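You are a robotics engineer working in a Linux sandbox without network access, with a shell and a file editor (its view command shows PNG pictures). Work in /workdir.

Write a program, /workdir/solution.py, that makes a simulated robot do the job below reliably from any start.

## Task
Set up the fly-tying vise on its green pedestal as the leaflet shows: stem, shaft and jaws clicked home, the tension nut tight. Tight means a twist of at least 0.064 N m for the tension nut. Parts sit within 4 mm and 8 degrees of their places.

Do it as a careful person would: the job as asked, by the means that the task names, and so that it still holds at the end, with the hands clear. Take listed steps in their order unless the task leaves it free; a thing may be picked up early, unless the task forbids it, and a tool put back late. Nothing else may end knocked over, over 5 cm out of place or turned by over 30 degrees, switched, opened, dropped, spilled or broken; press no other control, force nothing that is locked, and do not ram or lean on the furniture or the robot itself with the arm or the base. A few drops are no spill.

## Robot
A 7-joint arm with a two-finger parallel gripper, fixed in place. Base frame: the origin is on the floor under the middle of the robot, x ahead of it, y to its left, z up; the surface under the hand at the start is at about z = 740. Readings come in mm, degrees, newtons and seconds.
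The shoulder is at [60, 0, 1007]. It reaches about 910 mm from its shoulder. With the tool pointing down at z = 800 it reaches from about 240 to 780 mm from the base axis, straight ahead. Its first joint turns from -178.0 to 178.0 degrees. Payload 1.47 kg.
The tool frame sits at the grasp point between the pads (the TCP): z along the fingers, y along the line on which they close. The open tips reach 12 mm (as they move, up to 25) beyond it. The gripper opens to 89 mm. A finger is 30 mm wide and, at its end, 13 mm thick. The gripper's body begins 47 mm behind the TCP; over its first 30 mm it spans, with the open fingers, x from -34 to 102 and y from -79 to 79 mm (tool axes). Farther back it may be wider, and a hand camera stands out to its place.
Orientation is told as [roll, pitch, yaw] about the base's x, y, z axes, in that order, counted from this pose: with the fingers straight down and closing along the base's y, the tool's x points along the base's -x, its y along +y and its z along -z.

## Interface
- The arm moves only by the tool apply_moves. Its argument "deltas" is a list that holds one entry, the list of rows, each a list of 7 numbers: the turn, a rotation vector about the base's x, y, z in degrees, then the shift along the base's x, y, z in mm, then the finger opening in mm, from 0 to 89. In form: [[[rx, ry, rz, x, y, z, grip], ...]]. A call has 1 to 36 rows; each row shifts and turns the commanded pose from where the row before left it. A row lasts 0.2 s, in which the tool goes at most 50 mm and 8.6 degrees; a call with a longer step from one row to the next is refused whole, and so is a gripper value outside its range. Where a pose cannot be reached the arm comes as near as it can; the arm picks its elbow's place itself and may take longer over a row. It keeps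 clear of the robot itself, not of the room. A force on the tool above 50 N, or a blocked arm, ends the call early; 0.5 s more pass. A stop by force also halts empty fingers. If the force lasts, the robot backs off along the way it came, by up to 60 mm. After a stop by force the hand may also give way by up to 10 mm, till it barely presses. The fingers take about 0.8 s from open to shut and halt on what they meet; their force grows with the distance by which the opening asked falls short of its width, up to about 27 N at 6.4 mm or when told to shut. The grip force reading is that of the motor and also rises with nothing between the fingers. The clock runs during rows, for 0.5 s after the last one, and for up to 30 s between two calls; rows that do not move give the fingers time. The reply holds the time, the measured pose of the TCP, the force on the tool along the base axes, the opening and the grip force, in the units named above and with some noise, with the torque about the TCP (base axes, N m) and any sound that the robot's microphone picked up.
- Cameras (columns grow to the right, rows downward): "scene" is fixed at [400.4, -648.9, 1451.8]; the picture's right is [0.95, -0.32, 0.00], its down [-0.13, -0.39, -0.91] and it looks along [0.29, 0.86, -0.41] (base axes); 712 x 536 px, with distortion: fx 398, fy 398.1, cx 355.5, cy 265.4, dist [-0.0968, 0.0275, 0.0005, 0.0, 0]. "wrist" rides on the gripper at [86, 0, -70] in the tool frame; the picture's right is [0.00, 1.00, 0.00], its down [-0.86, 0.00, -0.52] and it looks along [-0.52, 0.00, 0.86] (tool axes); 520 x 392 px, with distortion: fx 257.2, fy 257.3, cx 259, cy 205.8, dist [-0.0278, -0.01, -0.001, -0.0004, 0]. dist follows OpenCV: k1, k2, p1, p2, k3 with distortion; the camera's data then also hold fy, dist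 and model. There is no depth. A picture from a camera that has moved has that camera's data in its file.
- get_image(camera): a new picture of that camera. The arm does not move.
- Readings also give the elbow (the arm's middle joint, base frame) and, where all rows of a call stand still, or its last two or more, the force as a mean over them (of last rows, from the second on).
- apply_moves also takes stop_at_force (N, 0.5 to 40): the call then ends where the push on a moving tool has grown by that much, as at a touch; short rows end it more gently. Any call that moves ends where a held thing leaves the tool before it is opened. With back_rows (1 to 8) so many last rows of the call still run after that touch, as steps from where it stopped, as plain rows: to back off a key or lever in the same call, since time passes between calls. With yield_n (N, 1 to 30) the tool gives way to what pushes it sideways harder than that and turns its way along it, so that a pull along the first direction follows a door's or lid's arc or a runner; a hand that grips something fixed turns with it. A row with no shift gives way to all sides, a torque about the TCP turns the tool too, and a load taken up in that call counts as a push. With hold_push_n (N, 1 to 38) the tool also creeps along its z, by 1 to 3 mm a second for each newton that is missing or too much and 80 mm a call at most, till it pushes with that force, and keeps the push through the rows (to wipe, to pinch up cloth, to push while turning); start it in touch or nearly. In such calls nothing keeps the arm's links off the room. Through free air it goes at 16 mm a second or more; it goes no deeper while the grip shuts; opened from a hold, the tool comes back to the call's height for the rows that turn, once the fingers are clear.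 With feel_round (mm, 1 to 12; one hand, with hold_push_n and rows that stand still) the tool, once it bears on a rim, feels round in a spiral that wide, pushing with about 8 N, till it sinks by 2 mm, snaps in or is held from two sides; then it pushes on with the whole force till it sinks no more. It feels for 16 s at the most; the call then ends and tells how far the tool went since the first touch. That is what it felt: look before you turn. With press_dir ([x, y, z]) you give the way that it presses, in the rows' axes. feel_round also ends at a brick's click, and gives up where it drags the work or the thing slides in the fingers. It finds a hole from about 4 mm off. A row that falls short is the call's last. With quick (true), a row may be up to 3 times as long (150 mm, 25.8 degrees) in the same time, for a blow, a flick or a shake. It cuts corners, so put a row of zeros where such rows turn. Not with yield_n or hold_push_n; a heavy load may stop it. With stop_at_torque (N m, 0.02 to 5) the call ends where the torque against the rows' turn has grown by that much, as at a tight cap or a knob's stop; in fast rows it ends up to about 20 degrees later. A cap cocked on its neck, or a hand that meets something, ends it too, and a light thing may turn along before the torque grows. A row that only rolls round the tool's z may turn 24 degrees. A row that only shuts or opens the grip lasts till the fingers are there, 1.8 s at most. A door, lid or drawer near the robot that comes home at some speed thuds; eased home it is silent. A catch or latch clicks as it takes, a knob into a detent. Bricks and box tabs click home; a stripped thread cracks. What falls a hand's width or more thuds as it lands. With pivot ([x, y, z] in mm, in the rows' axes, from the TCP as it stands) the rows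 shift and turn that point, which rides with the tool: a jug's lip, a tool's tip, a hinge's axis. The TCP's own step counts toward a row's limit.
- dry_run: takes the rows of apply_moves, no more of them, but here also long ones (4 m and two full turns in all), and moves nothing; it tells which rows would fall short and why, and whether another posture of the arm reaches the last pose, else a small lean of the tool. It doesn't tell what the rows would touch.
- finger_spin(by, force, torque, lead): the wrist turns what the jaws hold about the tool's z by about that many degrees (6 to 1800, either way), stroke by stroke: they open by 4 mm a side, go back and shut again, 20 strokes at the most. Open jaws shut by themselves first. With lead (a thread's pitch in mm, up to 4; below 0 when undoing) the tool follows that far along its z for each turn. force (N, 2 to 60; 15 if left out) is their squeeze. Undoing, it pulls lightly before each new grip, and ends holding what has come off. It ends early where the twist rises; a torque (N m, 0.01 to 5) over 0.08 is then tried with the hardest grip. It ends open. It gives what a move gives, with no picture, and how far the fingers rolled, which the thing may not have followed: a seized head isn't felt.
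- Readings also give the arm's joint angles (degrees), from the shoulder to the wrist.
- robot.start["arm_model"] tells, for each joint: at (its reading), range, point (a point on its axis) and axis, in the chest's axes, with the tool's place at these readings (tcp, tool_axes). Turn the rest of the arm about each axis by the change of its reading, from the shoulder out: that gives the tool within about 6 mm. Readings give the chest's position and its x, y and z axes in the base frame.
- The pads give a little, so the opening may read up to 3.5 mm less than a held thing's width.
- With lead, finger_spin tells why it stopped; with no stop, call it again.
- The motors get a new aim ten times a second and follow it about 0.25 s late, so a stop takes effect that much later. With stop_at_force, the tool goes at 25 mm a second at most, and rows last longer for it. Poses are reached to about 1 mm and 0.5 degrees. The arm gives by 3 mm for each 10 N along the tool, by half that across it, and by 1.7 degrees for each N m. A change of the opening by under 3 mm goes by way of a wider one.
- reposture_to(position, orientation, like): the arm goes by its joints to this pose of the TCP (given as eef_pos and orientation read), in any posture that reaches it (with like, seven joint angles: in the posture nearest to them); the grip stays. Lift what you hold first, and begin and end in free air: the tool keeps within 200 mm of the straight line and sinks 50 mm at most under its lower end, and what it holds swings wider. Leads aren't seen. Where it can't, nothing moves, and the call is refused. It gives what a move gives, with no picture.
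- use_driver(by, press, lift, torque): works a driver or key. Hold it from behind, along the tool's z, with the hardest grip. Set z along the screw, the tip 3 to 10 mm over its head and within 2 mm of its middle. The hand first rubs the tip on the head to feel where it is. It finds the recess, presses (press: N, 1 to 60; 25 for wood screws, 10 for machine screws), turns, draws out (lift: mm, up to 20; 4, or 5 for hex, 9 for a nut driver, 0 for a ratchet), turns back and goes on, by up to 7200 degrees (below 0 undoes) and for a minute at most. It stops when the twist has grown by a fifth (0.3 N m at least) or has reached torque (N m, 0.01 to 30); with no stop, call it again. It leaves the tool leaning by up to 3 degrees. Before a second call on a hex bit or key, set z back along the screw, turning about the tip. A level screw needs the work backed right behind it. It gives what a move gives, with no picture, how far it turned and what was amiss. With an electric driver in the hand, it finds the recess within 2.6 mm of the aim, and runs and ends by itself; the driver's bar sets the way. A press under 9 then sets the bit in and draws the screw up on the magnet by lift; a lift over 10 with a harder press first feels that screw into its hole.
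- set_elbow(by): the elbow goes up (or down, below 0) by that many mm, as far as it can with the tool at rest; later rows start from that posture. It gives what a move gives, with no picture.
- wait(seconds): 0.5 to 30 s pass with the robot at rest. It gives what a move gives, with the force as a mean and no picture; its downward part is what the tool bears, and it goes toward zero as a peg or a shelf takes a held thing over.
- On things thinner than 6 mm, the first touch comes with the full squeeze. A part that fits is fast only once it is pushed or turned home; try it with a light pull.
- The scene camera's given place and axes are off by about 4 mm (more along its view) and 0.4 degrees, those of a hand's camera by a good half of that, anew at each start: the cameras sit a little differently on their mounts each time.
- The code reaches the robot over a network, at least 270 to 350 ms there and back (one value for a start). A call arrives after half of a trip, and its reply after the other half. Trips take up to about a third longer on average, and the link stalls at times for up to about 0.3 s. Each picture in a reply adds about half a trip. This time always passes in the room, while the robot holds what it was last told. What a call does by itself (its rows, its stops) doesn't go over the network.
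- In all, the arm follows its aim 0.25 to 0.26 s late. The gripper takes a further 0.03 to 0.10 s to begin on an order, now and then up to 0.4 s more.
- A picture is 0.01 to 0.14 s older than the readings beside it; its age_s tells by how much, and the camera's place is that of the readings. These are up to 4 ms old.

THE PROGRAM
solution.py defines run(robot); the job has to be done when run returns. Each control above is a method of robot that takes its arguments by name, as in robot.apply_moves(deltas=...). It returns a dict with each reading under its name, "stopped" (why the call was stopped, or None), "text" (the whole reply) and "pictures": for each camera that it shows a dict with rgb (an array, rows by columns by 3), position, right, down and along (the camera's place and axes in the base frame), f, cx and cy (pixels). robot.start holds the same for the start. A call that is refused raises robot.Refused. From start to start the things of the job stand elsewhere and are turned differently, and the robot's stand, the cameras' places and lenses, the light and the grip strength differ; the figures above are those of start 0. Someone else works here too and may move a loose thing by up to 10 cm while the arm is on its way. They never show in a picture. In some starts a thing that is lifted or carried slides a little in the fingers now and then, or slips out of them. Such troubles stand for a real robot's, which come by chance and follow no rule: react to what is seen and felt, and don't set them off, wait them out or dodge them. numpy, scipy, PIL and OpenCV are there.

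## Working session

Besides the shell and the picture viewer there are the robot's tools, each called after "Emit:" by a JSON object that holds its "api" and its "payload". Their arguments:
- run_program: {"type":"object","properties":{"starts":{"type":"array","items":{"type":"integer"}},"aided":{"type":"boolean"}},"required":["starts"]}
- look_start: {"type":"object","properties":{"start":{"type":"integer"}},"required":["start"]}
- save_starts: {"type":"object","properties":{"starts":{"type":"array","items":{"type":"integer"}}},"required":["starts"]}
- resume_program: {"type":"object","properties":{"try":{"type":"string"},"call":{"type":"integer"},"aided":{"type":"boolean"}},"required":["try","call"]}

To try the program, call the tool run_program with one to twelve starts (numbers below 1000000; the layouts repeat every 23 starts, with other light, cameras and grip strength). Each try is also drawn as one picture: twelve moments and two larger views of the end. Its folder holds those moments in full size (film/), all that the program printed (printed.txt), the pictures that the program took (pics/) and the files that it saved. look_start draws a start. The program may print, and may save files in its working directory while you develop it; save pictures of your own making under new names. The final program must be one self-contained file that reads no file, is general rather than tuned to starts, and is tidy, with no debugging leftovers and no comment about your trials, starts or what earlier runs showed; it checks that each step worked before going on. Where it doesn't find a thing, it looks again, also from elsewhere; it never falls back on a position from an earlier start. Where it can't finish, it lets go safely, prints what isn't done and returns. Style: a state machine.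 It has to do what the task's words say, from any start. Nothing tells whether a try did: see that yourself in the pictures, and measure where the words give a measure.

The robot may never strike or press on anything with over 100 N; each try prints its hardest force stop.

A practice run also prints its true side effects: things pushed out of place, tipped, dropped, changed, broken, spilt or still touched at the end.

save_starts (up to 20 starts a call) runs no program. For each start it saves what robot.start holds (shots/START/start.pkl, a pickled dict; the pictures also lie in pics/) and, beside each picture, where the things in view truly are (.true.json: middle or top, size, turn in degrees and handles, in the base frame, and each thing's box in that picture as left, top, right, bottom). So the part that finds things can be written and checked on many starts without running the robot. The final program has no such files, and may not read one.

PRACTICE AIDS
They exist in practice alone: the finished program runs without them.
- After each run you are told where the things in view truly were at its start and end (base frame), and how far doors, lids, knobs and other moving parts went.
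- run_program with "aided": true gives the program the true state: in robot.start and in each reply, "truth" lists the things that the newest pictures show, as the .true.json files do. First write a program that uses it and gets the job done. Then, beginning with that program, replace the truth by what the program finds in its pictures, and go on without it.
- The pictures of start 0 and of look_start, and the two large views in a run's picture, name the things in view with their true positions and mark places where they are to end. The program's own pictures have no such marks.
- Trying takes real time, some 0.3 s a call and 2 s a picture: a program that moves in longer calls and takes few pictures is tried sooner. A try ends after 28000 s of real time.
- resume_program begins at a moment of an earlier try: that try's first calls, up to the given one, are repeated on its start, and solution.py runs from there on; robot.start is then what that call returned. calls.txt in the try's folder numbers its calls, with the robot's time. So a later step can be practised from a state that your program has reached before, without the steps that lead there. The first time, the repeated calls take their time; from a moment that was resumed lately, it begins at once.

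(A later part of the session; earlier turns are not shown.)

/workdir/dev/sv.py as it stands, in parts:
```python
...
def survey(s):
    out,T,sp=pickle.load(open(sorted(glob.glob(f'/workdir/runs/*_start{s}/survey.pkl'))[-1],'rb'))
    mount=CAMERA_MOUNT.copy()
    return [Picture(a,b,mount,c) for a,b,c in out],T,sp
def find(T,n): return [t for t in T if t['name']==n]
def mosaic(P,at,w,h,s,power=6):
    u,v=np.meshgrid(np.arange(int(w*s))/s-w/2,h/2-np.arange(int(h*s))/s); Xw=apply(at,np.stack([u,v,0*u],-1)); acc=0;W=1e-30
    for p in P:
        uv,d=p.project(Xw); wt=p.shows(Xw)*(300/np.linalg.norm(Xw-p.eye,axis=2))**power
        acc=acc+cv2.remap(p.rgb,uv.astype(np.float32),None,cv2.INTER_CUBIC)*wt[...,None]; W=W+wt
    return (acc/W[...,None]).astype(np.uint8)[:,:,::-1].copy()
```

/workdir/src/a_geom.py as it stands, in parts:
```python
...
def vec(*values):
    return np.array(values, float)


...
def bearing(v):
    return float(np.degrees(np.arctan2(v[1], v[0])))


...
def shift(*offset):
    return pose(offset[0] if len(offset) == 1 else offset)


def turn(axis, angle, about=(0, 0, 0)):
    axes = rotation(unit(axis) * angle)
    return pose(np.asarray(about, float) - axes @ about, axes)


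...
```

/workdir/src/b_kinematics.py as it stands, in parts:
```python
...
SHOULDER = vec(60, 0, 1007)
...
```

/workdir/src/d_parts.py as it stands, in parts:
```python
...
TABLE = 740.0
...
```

```bash
cd /workdir && cat src/e_arm.py src/f_plan.py src/g_find.py
```

```text
# ---------------------------------------------------------------------------
# The robot's controls.
# ---------------------------------------------------------------------------


class Setback(Exception):
    """A step that did not work out and may be tried again."""


def floats(values):
    return [float(value) for value in values]


class Arm:
    def __init__(self, robot):
        self.robot = robot
        self.mount = CAMERA_MOUNT.copy()
        self.grip = min(WIDE_OPEN, robot.start["opening"])
        self.note(robot.start)

    def note(self, reply, aim=None, trust=0.0):
        """Takes in a reply. The tool's pose is a blend of the joint angles, the
        pose reading and, as far as it is trusted, the pose that was asked for."""
        self.reply = reply
        self.joints = vec(*reply["joint angles"])
        self.opening = reply["opening"]
        self.force = vec(*reply.get("mean force", reply["contact_force"]))
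        axes = Rotation.from_euler("xyz", reply["orientation"], degrees=True).as_matrix() @ TOOL_DOWN
        self.tool = blend(forward(self.joints)[0], pose(reply["eef_pos"], axes), 0.2)
        self.aim = self.tool if aim is None else aim
        if gap(self.tool, self.aim)[0] < 1.5:
            self.tool = blend(self.tool, self.aim, trust)
        return reply

    def jump(self, joints):
        """Goes to a posture by the joints."""
        aim = forward(joints)[0]
        angles = Rotation.from_matrix(aim[:3, :3] @ TOOL_DOWN).as_euler("xyz", degrees=True)
        try:
            reply = self.robot.reposture_to(position=floats(aim[:3, 3]), orientation=floats(angles),
                                            like=floats(joints))
        except self.robot.Refused as refusal:
            raise Setback(f"the arm refused a move ({refusal})")
        self.note(reply, None if reply["stopped"] else aim, 0.7)
        if reply["stopped"]:
            raise Setback(f"a move was stopped ({reply['stopped']})")

    def move(self, target, step=20.0, angle=6.0, rest=0, **options):
        """Goes straight to a pose, in rows of the given length. Tells whether
        it got there without being stopped."""
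        distance, twist = gap(self.aim, target)
        count = min(36 - rest, int(max(distance / step, twist / angle)) + 1)
        row = floats(np.r_[rotvec(target @ inverse(self.aim)), target[:3, 3] - self.aim[:3, 3]] / count)
        rows = [row + [float(self.grip)]] * count + [[0.0] * 6 + [float(self.grip)]] * rest
        reply = self.robot.apply_moves(deltas=[rows], **options)
        gave_way = reply["stopped"] or "yield_n" in options or "hold_push_n" in options
        self.note(reply, None if gave_way else target, 0.3)
        return not reply["stopped"]

    def fingers(self, opening):
        self.grip = float(np.clip(opening, 0, WIDE_OPEN))
        self.note(self.robot.apply_moves(deltas=[[[0.0] * 6 + [self.grip]]]), self.aim, 0.3)

    def look(self):
        shot = self.robot.get_image(camera="wrist")["pictures"]["wrist"]
        return Picture(shot, self.tool, self.mount, self.opening)
# ---------------------------------------------------------------------------
# What stands where, and planning of moves, views and grasps that keep clear.
# ---------------------------------------------------------------------------

FINGER_MARGIN, BODY_MARGIN, FLOOR_MARGIN = 1.5, 5.0, 0.7
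FINGER_PLAY = 9.0
LIFT = 45.0
PULL = np.zeros(3)


class World:
    def __init__(self):
        self.shapes, self.poses = {}, {}
        self.floor = TABLE
        self.cache = {}

    def put(self, name, shape, at):
        self.shapes[name], self.poses[name] = shape, at
        self.cache = {}

    def drop(self, name):
        self.shapes.pop(name, None), self.poses.pop(name, None)
        self.cache = {}

    def cloud(self, skip=()):
        if skip not in self.cache:
            clouds = [apply(self.poses[name], shape.cloud) for name, shape in self.shapes.items() if name not in skip]
            self.cache[skip] = np.vstack(clouds + [np.zeros((1, 3))])
        return self.cache[skip]

    def level(self, points, grow=0.0):
        """The height of what lies under each point: table, board or pedestal."""
        heights = np.full(len(points), self.floor)
        slabs = [(name, vec(BOARD_SIDE, BOARD_SIDE), BOARD_TOP) for name in BOARDS]
        for name, size, top in slabs + [("pedestal", PEDESTAL_SIZE[:2], PEDESTAL_SIZE[2])]:
            if name in self.poses:
                over = (np.abs(apply(inverse(self.poses[name]), points)[:, :2]) < size / 2 + grow).all(1)
                heights[over] = np.maximum(heights[over], TABLE + top)
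        return heights

    def screens(self, point, skip=(), within=130):
        """The things near a point that may hide it."""
        return [(shape, self.poses[name]) for name, shape in self.shapes.items() if name not in skip
                and np.linalg.norm(apply(self.poses[name], shape.cloud) - point, axis=1).min() < within]

    def box_room(self, at, boxes, margins, skip):
        """How much farther than their margins the boxes are from all things."""
        corners = apply(at, box_corners(boxes).reshape(-1, 3))
        heights = (corners[:, 2] - self.level(corners, 1.0)).reshape(-1, 8).min(1)
        room = (heights - np.where(margins > FINGER_MARGIN, margins, FLOOR_MARGIN)).min()
        if room >= 0:
            cloud = self.cloud(skip)
            near = cloud[((cloud > corners.min(0) - 30) & (cloud < corners.max(0) + 30)).all(1)]
            if len(near):
                room = min(room, (box_distances(boxes, apply(inverse(at), near)).min(1) - margins).min())
        return min(room, 25.0)

    def hand_room(self, tool, opening, skip=()):
        boxes = hand_boxes(opening)
        return self.box_room(tool, boxes, np.where(np.arange(len(boxes)) < 4, FINGER_MARGIN, BODY_MARGIN), skip)

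    def arm_room(self, joints):
        tool, (_, elbow, wrist, flange) = forward(joints)
        centres = np.array([elbow, (elbow + wrist) / 2, (elbow + 3 * wrist) / 4, wrist, flange,
                            flange - 55 * tool[:3, 2], flange - 110 * tool[:3, 2]])
        radii = vec(75, 65, 65, 75, 55, 55, 60)
        cloud = self.cloud()
        cloud = cloud[cloud[:, 2] > centres[:, 2].min() - 100]
        room = (centres[:, 2] - radii - self.floor - 20).min()
        if len(cloud):
            room = min(room, (np.linalg.norm(cloud - centres[:, None], axis=2).min(1) - radii).min())
        ends = np.vstack([centres[3:], apply(tool, [(0, 0, 0), (90, 0, -85)])])
        trunk = np.c_[ends[:, :2] - SHOULDER[:2], np.maximum(ends[:, 2] - SHOULDER[2] - 40, 0)]
        return min(room, np.linalg.norm(trunk, axis=1).min() - 175)

    def room(self, joints, opening, load=None):
        """Room of the arm and hand, and of a load given as (shape, pose in the hand)."""
        tool = forward(joints)[0]
        room = min(self.arm_room(joints) + 10, self.hand_room(tool, opening))
        if load and room >= 0:
            room = min(room, self.box_room(tool @ load[1], load[0].bounds, np.full(len(load[0].bounds), 2.0), ()))
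        return room

    def posture(self, tool, near=None, loyalty=400.0):
        """The best posture for a pose, and its cost; None if there is none."""
        options = postures(tool)
        if len(options):
            costs = strain(options)
            if near is not None:
                costs = costs + np.abs(options - near).max(1) / loyalty
            for k in np.argsort(costs)[:48:8]:
                if self.arm_room(options[k]) >= 0:
                    return options[k], costs[k]
        return None

    def route(self, start, goal, opening, load=None):
        """Postures that lead from start to goal, higher up if need be."""
        def raised(joints):
            options = [(0, joints)]
            for height in (50, 110, 190):
                found = self.posture(shift(height * Z) @ forward(joints)[0], joints, 20.0)
                if found and passable(joints, found[0], 10):
                    options.append((height, found[0]))
            return options

        def passable(first, second, margin):
            ends = [self.room(joints, opening, load) - 3 for joints in (first, second)]
            count = int(np.abs(second - first).max() / 2.5) + 2
            shares = np.arange(1, count) / count
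            return all(self.room(first + (second - first) * share, opening, load)
                       >= min(margin, ends[0] + 120 * share, ends[1] + 120 * (1 - share))
                       for share in shares[np.argsort(np.arange(count - 1) % 4, kind="stable")])

        def stages(stops):
            return [a + (b - a) * (k + 1) / count for a, b in zip(stops, stops[1:]) if a is not b
                    for count in [int(np.abs(b - a).max() / 75) + 1] for k in range(count)]

        if passable(start, goal, 18):
            return stages([start, goal])
        ends = sorted(product(raised(start), raised(goal)), key=lambda pair: pair[0][0] + pair[1][0])
        middle = (start + goal) / 2
        home = vec(bearing(forward(start)[0][:3, 3] + forward(goal)[0][:3, 3] - 2 * SHOULDER), -15, 0, 85,
                   middle[4], 60, middle[6])
        for margin, via in product((18, 6), ([], [home])):
            for (_, first), (_, last) in ends:
                stops = [first] + via + [last]
                if all(passable(a, b, margin) for a, b in zip(stops, stops[1:])):
                    return stages([start] + stops + [goal])
        raise Setback("no clear way for the arm")

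    def views(self, target, count, distance, start, skip=(), leans=(0, 28), seen=()):
        """Postures from which the hand's camera sees a point from several sides."""
        options = []
        for side, lean in product(range(0, 360, 30), leans):
            for farther in (0, 20, 45, 75):
                tool = view_pose(target, side, lean, distance + farther)
                if self.hand_room(tool, WIDE_OPEN) > 12:
                    found = self.posture(tool, start)
                    if found and found[1] < 4:
                        options.append((found[1] + farther / 50, found[0], apply(tool, CAMERA_MOUNT[:3, 3])))
                    break
        screens = self.screens(target, skip)
        options = [(cost + 3 * any(shape.hides(apply(inverse(at), [target]), apply(inverse(at), eye), 3)[0]
                                   for shape, at in screens), joints, eye) for cost, joints, eye in options]
        chosen, eyes = [], list(seen)
        while options and len(chosen) < count:
            def merit(option):
                spread = min([angle_between(option[2] - target, eye - target) for eye in eyes] + [55])
                return spread / 18 - option[0]
            _, joints, eye = options.pop(max(range(len(options)), key=lambda k: merit(options[k])))
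            chosen.append(joints), eyes.append(eye)
        return sorted(chosen, key=lambda joints: joints[6], reverse=bool(start[6] > 0))


def view_pose(target, side, lean, distance):
    """The tool's pose with its camera on that side of the target, which it sees
    above the fingers."""
    axes = frame(-Z * np.cos(np.radians(lean)) - heading(side) * np.sin(np.radians(lean)), heading(side))
    return pose(target - axes @ (CAMERA_MOUNT[:3, 3] + distance * unit(vec(-0.22, 0, 1))), axes)


@dataclass
class Grasp:
    tool: np.ndarray        # the tool's pose in the part's frame
    width: float
    cost: float


def grasps(part):
    """All ways to hold the part, the best first."""
    found = []
    for pinch in part.pinches:
        line = np.linspace(pinch.start, pinch.end, 21)
        length, tip = norm(line[-1] - line[0]), tip_reach(pinch.width)
        boxes = np.concatenate([hand_boxes(pinch.width + 2.4)[:4], hand_boxes(pinch.width)[4:]])
        margins = np.where(np.arange(len(boxes)) < 4, 0, 4)[:, None]
        for lean in (0, 10, -10, 20, -20, 32, -32, 45, -45, 60, -60, 75, -75, 90, -90, 120, -120, 150, -150, 180):
            approach = rotation(pinch.across * lean) @ pinch.approach
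            axes = frame(approach, np.cross(pinch.across, approach))
            local = line @ axes
            for aside in (0, 6, -6, 11, -11):
                for beyond in (12, 6, 2, -1.2, -3, -6, -10, -15):
                    origin = vec(local[10, 0] - aside, local[10, 1], local[:, 2].max() + beyond - tip)
                    on_pad = (np.abs(local[:, 0] - origin[0]) < 14) & (np.abs(local[:, 2] - origin[2] - tip + 19) < 19)
                    held = on_pad.mean() * length
                    tool = pose(axes @ origin, axes)
                    if held < min(0.6 * length, 9) or (box_distances(
                            boxes, apply(inverse(tool), part.shape.cloud)) < margins).any():
                        continue
                    cost = (pinch.cost + abs(lean) / 40 + abs(aside) / 25 + 2 * (1 - held / min(length, 16)) * (held < 16)
                            + abs(beyond + 1.2) / 40)
                    found += [Grasp(tool @ turn(Z, half), pinch.width, cost) for half in (0, 180)]
    return sorted(found, key=lambda grasp: grasp.cost)


@dataclass
class Transfer:
    """How a part goes from where it lies to where it is wanted."""
    grasp: Grasp
    at: np.ndarray          # the part's pose now, and
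    goal: np.ndarray        # its pose then, both as the grasp takes it
    above: np.ndarray       # the posture from which the hand comes down
    before: np.ndarray      # the posture from which the part goes on
    short: float            # how far short of home the hand has to let go
    cost: float


def pick_posture(world, tool, width):
    """The posture that starts a grasp with this pose, and its cost."""
    if tool[2, 2] > 0.02 or abs(tool[2, 1]) > 0.6:
        return None
    opening = min(width + FINGER_PLAY, WIDE_OPEN)
    room = min(world.hand_room(tool @ shift(0, 0, -back), opening) for back in (0, 12, 28, LIFT))
    if room >= 0 and min(world.hand_room(shift(up * Z + PULL) @ tool, opening) for up in (15,)) < 0:
        return None
    there = world.posture(tool) if room >= 0 else None
    above = there and world.posture(tool @ shift(0, 0, -LIFT), there[0], 20.0)
    lifted = above and world.posture(shift(LIFT * Z) @ tool, there[0], 20.0)
    if lifted and max(np.abs(other[0] - there[0]).max() for other in (above, lifted)) < 35:
        return above[0], there[1] + max(0, 2 - room) / 4
    return None


def place_posture(world, tool, width, way, depth, shorts):
    """The posture that starts putting a part on along way, its cost, and how
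    far short of home it must be let go."""
    if tool[2, 2] > 0.3:
        return None
    opening = min(width + FINGER_PLAY, WIDE_OPEN)
    for short in shorts:
        end = shift(-short * way) @ tool
        if world.hand_room(end, opening) >= 0:
            break
    else:
        return None
    stops = [shift(-back * way) @ tool for back in np.linspace(depth + 30, short, 5)[:-1]]
    stops += [end @ shift(0, 0, -back) for back in (25, LIFT)]
    there = world.posture(end) if all(world.hand_room(stop, opening) >= 0 for stop in stops) else None
    before = there and world.posture(stops[0], there[0], 20.0)
    away = before and world.posture(stops[-1], there[0], 20.0)
    if away and max(np.abs(other[0] - there[0]).max() for other in (before, away)) < 45:
        return before[0], there[1] + short / 40, short
    return None


def plan_transfer(world, part, at, goal, way, depth, allowed=None):
    """The best grasp that suits both where the part lies and where it goes."""
    best = None
    shorts = (0, 4, 8, 12, 16, 20, 24, 28) if depth > 60 else (0,)
    for grasp in grasps(part):
        if best and grasp.cost + 0.15 > best.cost:
            break
        if allowed and not allowed(grasp):
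            continue
        picks = [(found[1], k, found[0]) for k, twin in enumerate(part.twins)
                 if (found := pick_posture(world, at @ twin @ grasp.tool, grasp.width))]
        places = [(found[1], k, found[0], found[2]) for k, twin in enumerate(part.twins if picks else [])
                  if (found := place_posture(world, goal @ twin @ grasp.tool, grasp.width, way, depth, shorts))]
        if places:
            cost, pick, place = min(((grasp.cost + (a[0] + b[0]) / 2 + abs(a[2][6] - b[2][6]) / 1500, a, b)
                                     for a, b in product(picks, places)), key=lambda option: option[0])
            if not best or cost < best.cost:
                best = Transfer(grasp, at @ part.twins[pick[1]], goal @ part.twins[place[1]], pick[2], place[2],
                                place[3], cost)
    return best
# ---------------------------------------------------------------------------
# Finding things in pictures.
# ---------------------------------------------------------------------------


def green_patch(pictures):
    """The middle of the largest green patch on the table, if one is large enough."""
    best = (0.2 * PEDESTAL_SIZE[0] * PEDESTAL_SIZE[1], None)
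    for picture in pictures:
        mask = cv2.morphologyEx(np.uint8(picture.greenness > 0.1), cv2.MORPH_OPEN, np.ones((3, 3)))
        count, labels = cv2.connectedComponents(mask)
        for label in np.flatnonzero(np.bincount(labels.ravel())[1:] > 150) + 1:
            points = picture.on_level(np.argwhere(labels == label)[:, ::-1], TABLE + PEDESTAL_SIZE[2])
            middle = np.median(points, 0)
            area = cv2.contourArea(cv2.convexHull(np.float32(points[:, :2])))
            if 250 < norm(middle[:2]) < 800 and best[0] < area < 2 * PEDESTAL_SIZE[0] * PEDESTAL_SIZE[1]:
                best = area, middle
    return best[1]
```

```bash
cd /workdir && cat dev/x_job.py dev/x_run.py dev/x_survey.py dev/x_w1.py dev/rec.py dev/dbg.py dev/sv.py dev/build.py dev/t_green.py dev/sheet.py dev/t_x.py
```

```text
class Job:
    def __init__(s,robot):
        s.robot=robot; s.arm=Arm(robot); s.world=world1(); s.load=None; s.done=[]
    def travel(s,q):
        for j in s.world.route(s.arm.joints,q,s.arm.opening,s.load): s.arm.jump(j)
    def hop(s,tool):
        s.arm.jump(s.world.posture(tool,s.arm.joints,20.)[0])
    def pictures(s,target,count,distance,skip=(),**k):
        out=[]
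        for q in s.world.views(target,count,distance,s.arm.joints,skip,**k): s.travel(q); out.append(s.arm.look())
        return out
    def calibrate(s):
        w=s.world; ped=w.poses['pedestal']
        P=s.pictures(apply(ped,(10,0,25)),4,150,('pedestal',))+s.pictures(apply(ped,SOCKET),3,105,('pedestal',))
        m=fit(PEDESTAL,ped,(5,5,.01,.01,.01,3),P,w.screens(ped[:3,3],('pedestal',)),ROUGH+FINE,True)
        w.put('pedestal',PEDESTAL,m.at); print('ped',fmt(m.at),m.score,'cal',fmt(inverse(CAMERA_MOUNT)@s.arm.mount)); snap('ped',PEDESTAL,m.at,P)
    def reped(s):
        w=s.world; ped=w.poses['pedestal']
        P=s.pictures(apply(ped,(10,0,25)),3,140,('pedestal',))
        sc=w.screens(ped[:3,3],('pedestal',)); ped=search(PEDESTAL,ped,30,range(-12,13,2),P)
        m=fit(PEDESTAL,ped,(3,3,.01,.01,.01,3),P,sc); snap('ped',PEDESTAL,m.at,P,sc); assert m.score>.45,m.score
        w.put('pedestal',PEDESTAL,m.at); print('ped',fmt(m.at),m.score)
    def locate(s,n,spread=(4,4,1,1.5,1.5,4),tag='loc'):
        w=s.world;p=PARTS[n]; c=apply(w.poses[n],p.middle)
        P=s.pictures(c,3,95+.7*p.radius,(n,),leans=(0,28) if tag=='loc' else (15,35,55)); sc=w.screens(c,(n,))
        m=fit(p.shape,w.poses[n],spread,P,sc); snap(tag+' '+n,p.shape,m.at,P,sc)
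        w.put(n,p.shape,m.at); return m
    def pick(s,n,base=None):
        w=s.world;p=PARTS[n];a=s.arm; m=s.locate(n); print('==',n,'call',s.robot.n,fmt(m.at),'%.2f'%m.score); ped=w.poses['pedestal'] if base is None else w.poses[base]@inverse(PARTS[base].goal); s.way=ped[:3,:3]@p.way
        T=s.T=plan_transfer(w,p,w.poses[n],ped@p.goal,s.way,p.depth); tool=T.at@T.grasp.tool
        s.travel(T.above); a.fingers(T.grasp.width+FINGER_PLAY)
        ok=a.move(tool,step=3,stop_at_force=4); off=(inverse(tool)@a.tool)[:3,3]
        a.fingers(0); w.drop(n); s.held=shift(-off*(1,0,1))@inverse(T.grasp.tool)
        print(' pick',ok,'lean %.0f'%angle_between(tool[:3,2],-Z),'off',off.round(2),'open',a.opening,'w',T.grasp.width,a.reply['gripper_force'],a.force,extra(a.reply))
        if n=='jaws': a.move(shift(-19*T.at[:3,0])@a.aim,step=2,stop_at_force=10); print(' pull',a.force,extra(a.reply))
        a.move(shift(LIFT*Z)@a.aim,step=3,stop_at_force=10); print(' lift',a.opening,a.force,extra(a.reply))
        s.load=(p.shape,s.held)
        s.travel(T.before); s.inhand(n)
    def inhand(s,n):
        a=s.arm;p=PARTS[n]; pic=a.look(); pic.carrier=np.eye(4); pic.opening=a.opening+3
        m=fit(p.shape,s.held,(1.5,.3,1.5,1,2,1),[pic]); snap('hand '+n,p.shape,m.at,[pic]); d=m.at@inverse(s.held)
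        print(' hand',(m.at[:3,3]-s.held[:3,3]).round(2),rotvec(d).round(1),'%.2f'%m.score,m.points,'open',a.opening); s.fitted=m.at
    def at_back(s,back): return shift(-back*s.way)@s.T.goal@inverse(s.held)
    def report(s,tag):
        a=s.arm; e=apply(s.T.goal,(0,0,0))-apply(a.tool@s.held,(0,0,0)); print(' ',tag,'left %.2f'%(e@s.way),'side',(e-s.way*(e@s.way)).round(2),'F %.1f'%(a.force@s.way),a.force,a.reply['moment'],extra(a.reply))
    def put(s,n,force=5,over=2):
        a=s.arm;p=PARTS[n];T=s.T
        s.hop(s.at_back(p.depth+5))
        a.move(s.at_back(T.short or -over),step=1.5,stop_at_force=force); s.report('in')
    def release(s,n):
        a=s.arm;p=PARTS[n];T=s.T
        a.fingers(T.grasp.width+FINGER_PLAY); s.load=None; s.world.put(n,p.shape,T.goal)
        a.move(a.aim@shift(0,0,-LIFT),step=5,stop_at_force=6)
        if a.reply['stopped']: print('  back',extra(a.reply))
        s.hop(shift(45*Z)@a.aim); a.fingers(89)
        m=s.locate(n,(2,2,6,2,2,5),'end'); d=inverse(s.world.poses['pedestal']); print('  end',((d@m.at)[:3,3]-(d@T.goal)[:3,3]).round(2),rotvec(d@m.at@inverse(d@T.goal)).round(1),'%.2f'%m.score)
    def checkpoint(s,tag):
        pickle.dump((s.world.poses,s.arm.mount,s.load and s.load[1],{k:getattr(s,k) for k in('way','held') if hasattr(s,k)},hasattr(s,'T') and (s.T.grasp.__dict__,{**s.T.__dict__,'grasp':0})),open(f'ck_{tag.replace(" ","_")}.pkl','wb')); print('CK',tag,'call',s.robot.n+BASE)
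    def restore(s,fn,n=None):
        poses,mount,held,d,T=pickle.load(open(fn,'rb')); s.arm.mount[:]=mount; s.__dict__.update(d)
        for k in list(s.world.poses):
            if k in poses: s.world.put(k,s.world.shapes[k],poses[k])
            else: s.world.drop(k)
        if T: s.T=Transfer(**{**T[1],'grasp':Grasp(**T[0])})
        if held is not None: s.load=(PARTS[n].shape,held); s.arm.grip=0
BASE=0
def drag(s,handle,angle):
    a=s.arm;w=s.world; ped=w.poses['pedestal']
    if handle=='socket': c,width,z,d,cl=SOCKET*(1,1,0),21.8,19,110,Y
    else: c,width,z,d=RING*(1,1,0),25.6,17.2,146; cl=np.cross(Z,unit(c))
    pivot=apply(ped,-unit(c)*d)
    opts=[ped@pose(c+(z+tip_reach(width))*Z,frame(-Z,k*np.cross(cl,Z))) for k in(1,-1)]
    tool=min(opts,key=lambda t:w.posture(turn(Z,angle/2,pivot)@t)[1])
    s.travel(w.posture(shift(60*Z)@tool)[0]); a.fingers(width+9); a.move(tool,step=3,stop_at_force=5); a.fingers(0); print(handle,a.opening,width,extra(a.reply))
    n=int(abs(angle)/6)+1
    for i in range(n):
        a.move(turn(Z,angle*(i+1)/n,pivot)@tool,step=4,angle=1.5); print(' ',a.opening,a.force,a.reply['moment'],extra(a.reply))
    a.fingers(width+14); a.move(shift(60*Z)@a.aim); a.fingers(89); M=turn(Z,angle,pivot); w.put('pedestal',PEDESTAL,M@ped); [w.put(n,PARTS[n].shape,M@ped@PARTS[n].goal) for n in list(PARTS)[:4]]; s.reped(); print('  wanted',fmt(M@ped))
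    for n in list(PARTS)[:4]: w.put(n,PARTS[n].shape,w.poses['pedestal']@PARTS[n].goal)
Job.drag=drag

def still(a,n,**k):
    r=a.robot.apply_moves(deltas=[[[0.]*6+[a.grip]]*n],**k); a.note(r); return r
def left(s): return (s.T.goal[:3,3]-(s.arm.tool@s.held)[:3,3])@s.way
def put(s,n,force=4,wide=3,tries=3):
    a=s.arm;p=PARTS[n];T=s.T
    s.hop(s.at_back(p.depth+4)); s.report('hover')
    for k in range(tries):
        t=a.reply['time_s']; r=still(a,8,press_dir=floats(s.way),hold_push_n=force,feel_round=wide); s.report('in %.1fs'%(r['time_s']-t))
        if left(s)<T.short+1.5: break
    assert left(s)<T.short+6
Job.put=put
def locate(s,n,spread=(4,4,1,1.5,1.5,4),tag='loc'):
    w=s.world;p=PARTS[n]; c=apply(w.poses[n],p.middle)
    P=s.pictures(c,3,95+.7*p.radius,(n,),leans=(0,28) if tag=='loc' else (15,35,55)); sc=w.screens(c,(n,))
    g=search(p.shape,w.poses[n],20,[0],P,sc) if tag=='loc' else w.poses[n]
    m=fit(p.shape,g,spread,P,sc); snap(tag+' '+n,p.shape,m.at,P,sc); pickle.dump(([{k:v for k,v in q.__dict__.items() if k in('focal','centre','size','rgb','carrier','mount','opening')} for q in P],dict(w.poses),m.at),open(f'p_{tag}_{n.replace(" ","_")}.pkl','wb'))
    w.put(n,p.shape,m.at); return m
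Job.locate=locate
def release(s,n,tuck=False):
    a=s.arm;p=PARTS[n];T=s.T
    a.fingers(T.grasp.width+FINGER_PLAY); s.load=None; s.world.put(n,p.shape,T.goal)
    if tuck:
        a.move(shift(18*Z)@a.aim,step=3,stop_at_force=6); a.fingers(12.5)
        tool=T.goal@pose((0,0,13.2+tip_reach(12.5)),frame(-Z,(inverse(T.goal)@a.aim)[:3,0]))
        a.move(shift(20*Z)@tool,step=3,stop_at_force=4)
        a.move(shift(-3*Z)@tool,step=1.5,stop_at_force=5); print('  tuck',(a.tool-tool)[:3,3].round(2),a.force,extra(a.reply))
        a.fingers(22)
    a.move(a.aim@shift(0,0,-LIFT),step=5,stop_at_force=6)
    if a.reply['stopped']: print('  back',extra(a.reply))
    s.hop(shift(45*Z)@a.aim); a.fingers(89)
    m=s.locate(n,(2,2,3,2,2,5),'end'); d=inverse(s.world.poses['pedestal']); g=d@T.goal; print('  end',((d@m.at)[:3,3]-g[:3,3]).round(2),rotvec(d@m.at@inverse(g)).round(1),'%.2f'%m.score)
    for t in s.robot.last:
        if t['name'].split()[-1] in (n.split()[-1],n.split()[0],'jaw' if n=='jaws' else ''): print('  true',t['name'],apply(d,t['centre']).round(1),'model',apply(p.goal,p.middle).round(1),t.get('size'))
    assert m.score>.3
Job.release=release
def rebase(s,n):
    w=s.world; old=w.poses['pedestal']; P=s.pictures(apply(old,(10,0,25)),3,150,('pedestal',)); sc=w.screens(old[:3,3],('pedestal',))
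    m=fit(PEDESTAL,search(PEDESTAL,old,10,range(-4,5,2),P,sc),(3,3,.01,.01,.01,3),P,sc); w.put('pedestal',PEDESTAL,m.at); print('ped',fmt(m.at),'%.2f'%m.score,'moved',fmt(inverse(old)@m.at),'| rel',n,fmt(inverse(m.at@PARTS[n].goal)@w.poses[n]))
Job.rebase=rebase
def push(s,F,rows=8,**k):
    a=s.arm; t=a.reply['time_s']; r=still(a,rows,press_dir=floats(s.way),hold_push_n=F,**k); s.report('push %g %s %.1fs'%(F,k,r['time_s']-t)); return r
Job.push=push
def pick(s,n,base=None,allowed=None,go=True):
    w=s.world;p=PARTS[n];a=s.arm; m=s.locate(n); print('==',n,'call',s.robot.n,fmt(m.at),'%.2f'%m.score); ped=w.poses['pedestal'] if base is None else w.poses[base]@inverse(PARTS[base].goal); s.way=ped[:3,:3]@p.way
    if n=='washer': at=m.at.copy(); at[:3,:3]=np.eye(3); at[2,3]=748; w.put(n,p.shape,at)
    T=s.T=plan_transfer(w,p,w.poses[n],ped@p.goal,s.way,p.depth,allowed); tool=T.at@T.grasp.tool
    s.travel(T.above); a.fingers(T.grasp.width+FINGER_PLAY)
    c=apply(tool,box_corners(hand_boxes(a.grip)[:4]).reshape(-1,3)); slack=(c[:,2]-w.level(c)).min()
    if slack<2.5:
        ok=a.move(tool@shift(0,0,-5),step=3,stop_at_force=4); ok=ok and not a.move(shift(-(slack+2)*Z)@tool,step=.7,stop_at_force=2)
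    else: ok=a.move(tool,step=3,stop_at_force=4)
    off=(inverse(tool)@a.tool)[:3,3]
    a.fingers(0); w.drop(n); s.held=shift(-off*(1,0,1))@inverse(T.grasp.tool)
    print(' pick',ok,'slack %.1f'%slack,'lean %.0f'%angle_between(tool[:3,2],-Z),'off',off.round(2),'open',a.opening,'w',T.grasp.width,a.reply['gripper_force'],a.force,extra(a.reply))
    if n=='jaws': a.move(shift(-19*T.at[:3,0])@a.aim,step=2,stop_at_force=10); print(' pull',a.force,extra(a.reply))
    if n=='jaws': a.move(shift(16*Z)@a.aim,step=2,stop_at_force=5); print(a.force,extra(a.reply)); a.move(shift(90*unit((a.aim-w.poses['head'])[:3,3]*(1,1,0))+20*Z)@a.aim,step=4,stop_at_force=4); print(a.force,extra(a.reply))
    a.move(shift(LIFT*Z)@a.aim,step=3,stop_at_force=10); print(' lift',a.opening,a.force,extra(a.reply)); assert a.opening>T.grasp.width-4
    s.load=(p.shape,s.held)
    s.travel(T.before); s.inhand(n)
Job.pick=pick
BASE=664
def run(robot):
    global grasps
    np.set_printoptions(suppress=True,linewidth=200)
    R=Recorder(robot); J=Job(R); J.restore('/workdir/runs/030_start1/ck_nut.pkl'); a=J.arm; w=J.world
    n='jaws'; p=PARTS[n]; PULL[:]=-19*w.poses[n][:3,0]
    grasps=lambda part:[Grasp(turn(Y,l,(-14,0,2))@pose((-17.5,-3.1,z+25.2),frame(-Z,k*X)),17.9,abs(l)/10+z/10+1) for l in (0,-10,10,-20,20) for z in(-4,-2) for k in(1,-1)]
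    J.pick(n,'shaft'); J.checkpoint(n+'_held'); print(fmt(J.T.grasp.tool),a.joints)
    J.hop(J.at_back(p.depth+7)); J.report('hover'); a.look()
    for F in (3,3,5,7):
        r=J.push(F,14)
        if 'heard' in r['text']: break
    else: return
    J.release(n); J.checkpoint(n)
BASE=0
def survey_pose(eye, back, tilt):
    h=heading(back); t=np.radians(tilt)
    axes=frame(-Z*np.cos(t)+h*np.sin(t),h)
    return pose(eye-axes@CAMERA_MOUNT[:3,3],axes)
def run(robot):
    R=Recorder(robot); arm=Arm(R)
    ped=[t for t in R.truth.values() if 'pedestal' in t['name']][0]
    b=bearing(vec(*ped['centre'])-SHOULDER); hb=bearing(arm.tool[:3,3]-SHOULDER)
    sg=1 if hb<b else -1; out=[]
    for r,tilt,bs in ((375,12,(-45,-15,15,45)),(500,20,(44,22,0,-22,-44)),(590,37,(-42.5,-25.5,-8.5,8.5,25.5,42.5))):
        for k in bs:
            a=b+sg*k; T=survey_pose(vec(60,0,1025+tilt*.7)+r*heading(a),a,tilt); Q=postures(T); q=Q[(strain(Q)+np.abs(Q-arm.joints).max(1)/400).argmin()]
            try: arm.jump(q)
            except Setback as e: print(e,q); continue
            shot=R.get_image(camera='wrist')['pictures']['wrist']; out.append((shot,arm.tool,arm.opening))
    pickle.dump((out,list(R.truth.values()),robot.start['pictures']),open('survey.pkl','wb'))
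def at4(x,y,z,yaw=0): return shift(x,y,z)@turn(Z,yaw)
def world1():
    w=World(); H=at4(651.4,25.9,748,-44); S=at4(241.6,447.7,748,-45.9)
    w.put('head board',BOARDS['head board'],H); w.put('stem board',BOARDS['stem board'],S); w.put('pedestal',PEDESTAL,at4(545.2,236.8,740,-135))
    P={'red spool':at4(175,629,740),'yellow spool':at4(109,578,740),'stacker cup':at4(696,139,748),'stacker funnel':at4(463,118,740),
    'stem':S@shift(-95,94.5,0),'stop collar':at4(60,395,740),'bobbin cradle':at4(*(vec(341,209,740)+69.5*heading(-32)),-32)@turn(Y,-3),'spacer sleeve':at4(382,302,740),
    'sight arm':at4(*(vec(401,468,755)+54*heading(-174)-21.5*heading(-84)),-174)@turn(Y,-6)@shift(0,0,-6),'sight plate':S@shift(-20.5,104.6,0),
    'head':H@shift(-87,84.5,29),'shaft':H@shift(33,84.8,37.6),'washer':at4(687,-1,748),'crank':at4(661.4,-116.3,754,175)@turn(Y,4),'tension nut':H@shift(-36.6,-40,8.5),'jaws':H@shift(-34.3,14.5,8.3)}
    for n,a in P.items(): w.put(n,PARTS[n].shape,a)
    a,b=vec(550,522,740),vec(836,219,740)
    L=Shape().box((0,150,100),(420,300,200),edges=False); L.cloud=np.array([(x,s*.5,s*.866) for x in range(-210,211,15) for s in range(0,301,15)],float)
    L.solids=[]
    w.put('leaflet',L,at4(*(a+b)/2,bearing(b-a)))
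    return w
import pickle, time, os


class Recorder:
    """dev: wraps the robot, logs calls"""
    def __init__(s, robot):
        s.r=robot; s.start=robot.start; s.Refused=robot.Refused; s.log=[]; s.truth={}; s.n=0; s.take(robot.start)
        if 'opening' not in s.start: s.start=s.wait(seconds=.5)
    def take(s,d):
        if d.get('truth'):
            s.last=d['truth']
            for t in d['truth']: s.truth[(t['name'],tuple(t['centre']))]=t
    def __getattr__(s,name):
        def call(**k):
            d=getattr(s.r,name)(**k); s.n+=1; s.take(d)
            if name!='get_image' and name!='dry_run':
                a={x:y for x,y in k.items() if x!='deltas'}
                if 'deltas' in k: a['sum']=np.array(k['deltas'][0])[:,:6].sum(0).round(1).tolist(); a['n']=len(k['deltas'][0]); a['grip']=k['deltas'][0][-1][6]
                if name=='reposture_to': a={'p':np.round(a['position'],1).tolist()}
                with open('log.txt','a') as f: print(s.n+BASE,name[:5],a,'t',d['time_s'],d['eef_pos'],d['orientation'],'F',d['contact_force'],d['moment'],'op',d['opening'],extra(d),file=f)
            return d
        return call
    def save(s,fn='log.pkl'):
        pickle.dump((s.start,s.log),open(fn,'wb'))
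DRAW=[]
def snap(tag,shape,at,pictures,screens=(),S=300):
    ims=[]
    for p in pictures[:4]:
        _,uv,_=visible_edges(shape,at,p,screens)
        allv=p.project(apply(at,shape.cloud))[0]; allv=np.clip(allv,0,p.size)
        c=(allv.max(0)+allv.min(0))/2; k=S/((allv.max(0)-allv.min(0)).max()+40)
        M=np.array([[-k,0,S/2+k*c[0]],[0,-k,S/2+k*c[1]]]); im=cv2.warpAffine(p.rgb[:,:,::-1].copy(),M,(S,S),flags=cv2.INTER_CUBIC)
        im=(255*(im/255.)**.7).astype(np.uint8)
        for u in uv@M[:,:2].T+M[:,2]: cv2.circle(im,(int(u[0]*8),int(u[1]*8)),5,(0,255,0),-1,cv2.LINE_AA,3)
        cv2.putText(im,tag,(3,14),0,.45,(0,255,255),1); ims.append(im)
    cv2.imwrite('f%03d_%s.png'%(len(DRAW),tag.replace(' ','_')),np.hstack(ims)); DRAW.append(1)
def fmt(at):
    return '%s r%s'%(at[:3,3].round(2),rotvec(at).round(1))
def extra(reply):
    keys=('time_s','eef_pos','orientation','contact_force','moment','opening','gripper_force','joint angles','elbow','chest','mean force','joints allow')
    return ' | '.join(l[:260] for l in reply['text'].split('\n') if l.strip() and not l.startswith(keys))
import build; build.load(globals())
import pickle,glob,time
def survey(s):
    out,T,sp=pickle.load(open(sorted(glob.glob(f'/workdir/runs/*_start{s}/survey.pkl'))[-1],'rb'))
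    mount=CAMERA_MOUNT.copy()
    return [Picture(a,b,mount,c) for a,b,c in out],T,sp
def find(T,n): return [t for t in T if t['name']==n]
def mosaic(P,at,w,h,s,power=6):
    u,v=np.meshgrid(np.arange(int(w*s))/s-w/2,h/2-np.arange(int(h*s))/s); Xw=apply(at,np.stack([u,v,0*u],-1)); acc=0;W=1e-30
    for p in P:
        uv,d=p.project(Xw); wt=p.shows(Xw)*(300/np.linalg.norm(Xw-p.eye,axis=2))**power
        acc=acc+cv2.remap(p.rgb,uv.astype(np.float32),None,cv2.INTER_CUBIC)*wt[...,None]; W=W+wt
    return (acc/W[...,None]).astype(np.uint8)[:,:,::-1].copy()
"""build.py [extra files...] : concatenates src/*.py (+ extras) into solution.py"""
import sys,glob
def source(extra=()):
    return '\n\n'.join(open(f).read().rstrip('\n')+'\n' for f in sorted(glob.glob('/workdir/src/*.py'))+list(extra))
def load(g):
    for f in sorted(glob.glob('/workdir/src/*.py')): exec(compile(open(f).read(),f,'exec'),g)
if __name__=='__main__':
    open('/workdir/solution.py','w').write(source(sys.argv[1:]))
from sv import *
import json
for s in range(23):
    st=pickle.load(open(f'/workdir/shots/{s}/start.pkl','rb'))
    for f in glob.glob(f'/workdir/shots/{s}/**/*.true.json',recursive=True):
        j=json.load(open(f)); j=j if isinstance(j,list) else j.get('things',j)
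        for t in j:
            if 'pedestal' in t['name']: tr=t
    P=[Picture(st['pictures'][c]) for c in('scene','wrist')]
    print(s,[None if (g:=green_patch(q)) is None else int(norm(g[:2]-tr['centre'][:2])) for q in (P[:1],P[1:],P)],end='; ')
import sys,glob,cv2,numpy as np
d=sys.argv[1]; fs=sorted(f for pat in sys.argv[2:] for f in glob.glob(f'{d}/f*{pat}*.png'))
T=[]
for f in fs:
    im=cv2.imread(f); S=im.shape[0]; T+=[im[:,i:i+S] for i in range(0,im.shape[1],S)]
n=5 if len(T)<=20 else 6
while len(T)%n: T.append(0*T[0])
im=np.vstack([np.hstack(T[i:i+n]) for i in range(0,len(T),n)])
if im.shape[1]>1560: im=cv2.resize(im,None,fx=1560/im.shape[1],fy=1560/im.shape[1],interpolation=cv2.INTER_AREA)
cv2.imwrite('/workdir/dev/v.png',im)
import cv2,glob,numpy as np,sys
fs=sorted(glob.glob(sys.argv[1]+'/pics/*wrist.png'))[int(sys.argv[2]):][:12]
T=[cv2.putText(cv2.resize(cv2.imread(f)[::-1,::-1],None,fx=.75,fy=.75),f.split('/')[-1][:3],(5,20),0,.6,(0,255,255),2) for f in fs]
while len(T)%4: T.append(0*T[0])
cv2.imwrite('dev/v.png',np.vstack([np.hstack(T[i:i+4]) for i in range(0,len(T),4)]))
```

```bash
cd /workdir/dev && cat > t_m.py <<'E'
from sv import *
import sys
s=int(sys.argv[1]); P,T,sp=survey(s)
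ped=find(T,'vise pedestal')[0]; b=bearing(vec(*ped['centre'])-SHOULDER)
at=shift(SHOULDER[0],0,TABLE+4)@turn(Z,b-90)@shift(0,560,0)
im=mosaic(P,at,1400,760,1.1); cv2.imwrite('v.png',im)
for t in T: print(t)
E
python t_m.py 0 | cut -c1-220 | head -30
```

```text
{'name': 'vise pedestal', 'centre': [276.0, 355.0, 759.0], 'size': [170.0, 110.0, 38.0], 'yaw': -133.0, 'tilt': 0, 'foot_top_z': [740.0, 778.0]}
{'name': 'thread spool', 'centre': [294.0, 720.0, 754.0], 'size': [20.0, 20.0, 29.0], 'yaw': 2.0, 'tilt': 0, 'foot_top_z': [740.0, 769.0]}
{'name': 'thread spool', 'centre': [40.0, 641.0, 762.0], 'size': [20.0, 20.0, 29.0], 'yaw': -149.0, 'tilt': 0, 'foot_top_z': [748.0, 777.0]}
{'name': 'stacker cup', 'centre': [620.0, 366.0, 756.0], 'size': [18.0, 18.0, 32.0], 'yaw': -18.0, 'tilt': 0, 'foot_top_z': [740.0, 772.0]}
{'name': 'stacker funnel', 'centre': [538.0, 3.0, 766.0], 'size': [20.0, 20.0, 36.0], 'yaw': -96.0, 'tilt': 0, 'foot_top_z': [748.0, 784.0]}
{'name': 'stop collar', 'centre': [342.0, 593.0, 745.0], 'size': [20.0, 20.0, 10.0], 'yaw': 34.0, 'tilt': 0, 'foot_top_z': [740.0, 750.0]}
{'name': 'bobbin cradle', 'centre': [471.0, 379.0, 784.0], 'size': [154.0, 30.0, 94.0], 'yaw': -29.0, 'tilt': 3, 'foot_top_z': [733.0, 835.0]}
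{'name': 'spacer sleeve', 'centre': [-76.0, 592.0, 747.0], 'size': [15.0, 15.0, 16.0], 'yaw': 43.0, 'tilt': 90, 'foot_top_z': [740.0, 755.0]}
{'name': 'sight plate arm', 'centre': [137.0, 473.0, 759.0], 'size': [127.0, 60.0, 23.0], 'yaw': 105.0, 'tilt': 1, 'foot_top_z': [746.0, 772.0]}
{'name': 'sight plate', 'centre': [172.0, 685.0, 779.0], 'size': [84.0, 2.0, 62.0], 'yaw': -42.0, 'tilt': 0, 'foot_top_z': [748.0, 810.0]}
{'name': 'vise head', 'centre': [578.0, 254.0, 769.0], 'size': [25.0, 42.0, 30.0], 'yaw': -137.0, 'tilt': 90, 'foot_top_z': [748.0, 790.0]}
{'name': 'friction washer', 'centre': [570.0, 426.0, 742.0], 'size': [18.0, 18.0, 4.0], 'yaw': 97.0, 'tilt': 0, 'foot_top_z': [740.0, 744.0]}
{'name': 'crank handle', 'centre': [363.0, 230.0, 746.0], 'size': [18.0, 77.0, 13.0], 'yaw': 40.0, 'tilt': 1, 'foot_top_z': [739.0, 753.0]}
{'name': 'vise stem', 'centre': [109.0, 728.0, 824.0], 'size': [13.0, 13.0, 152.0], 'yaw': -42.0, 'tilt': 0, 'foot_top_z': [748.0, 900.0]}
{'name': 'rotary shaft', 'centre': [667.0, 160.0, 770.0], 'size': [15.0, 45.0, 84.0], 'yaw': -137.0, 'tilt': 90, 'foot_top_z': [748.0, 793.0]}
{'name': 'tension nut', 'centre': [522.0, 132.0, 761.0], 'size': [20.0, 20.0, 10.0], 'yaw': -47.0, 'tilt': 180, 'foot_top_z': [756.0, 766.0]}
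{'name': 'vise jaw', 'centre': [551.0, 176.0, 768.0], 'size': [19.0, 38.0, 62.0], 'yaw': -137.0, 'tilt': 94, 'foot_top_z': [748.0, 789.0]}
```

View /workdir/dev/v.png

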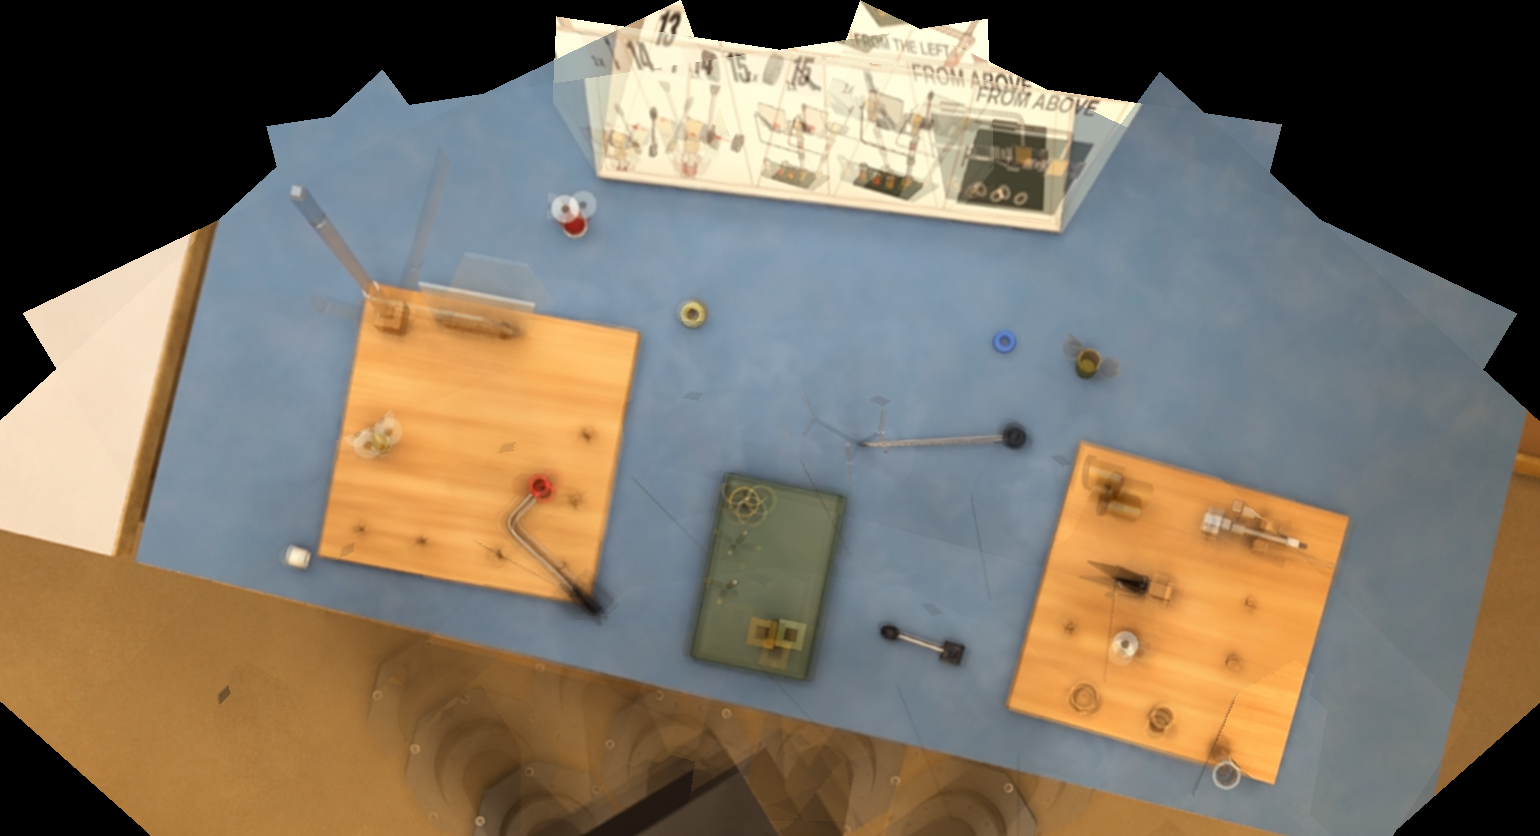

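View /workdir/start0/pics/000_scene.png

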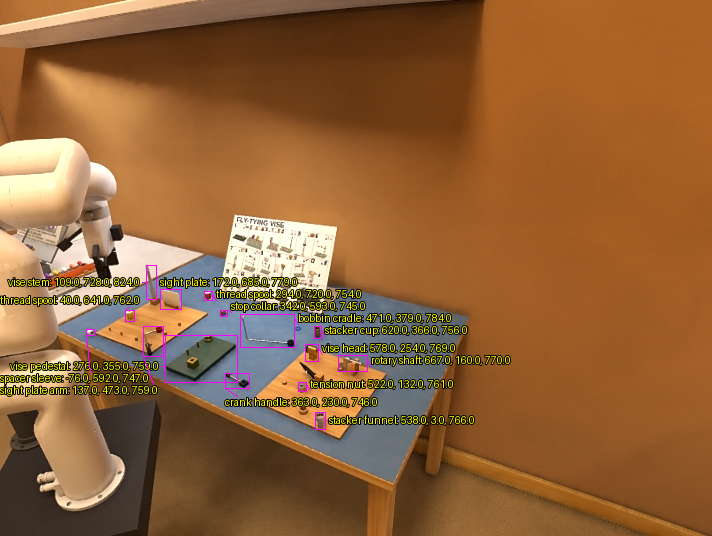

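```bash
cd /workdir/dev && cat > t_m.py <<'E'
from sv import *
import sys
ims=[]
for s in map(int,sys.argv[1:]):
    P,T,sp=survey(s)
    ped=find(T,'vise pedestal')[0]; b=bearing(vec(*ped['centre'])-SHOULDER)
    at=shift(SHOULDER[0],0,TABLE+4)@turn(Z,b-90)@shift(0,560,0)
    im=mosaic(P,at,1400,760,.56); cv2.putText(im,str(s),(10,30),0,1,(255,255,255),2); ims.append(im)
cv2.imwrite('v.png',np.vstack([np.hstack(ims[i:i+2]) for i in range(0,len(ims),2)]))
E
python t_m.py 2 5 7 14 16 20 
```

```text
(no output)
```

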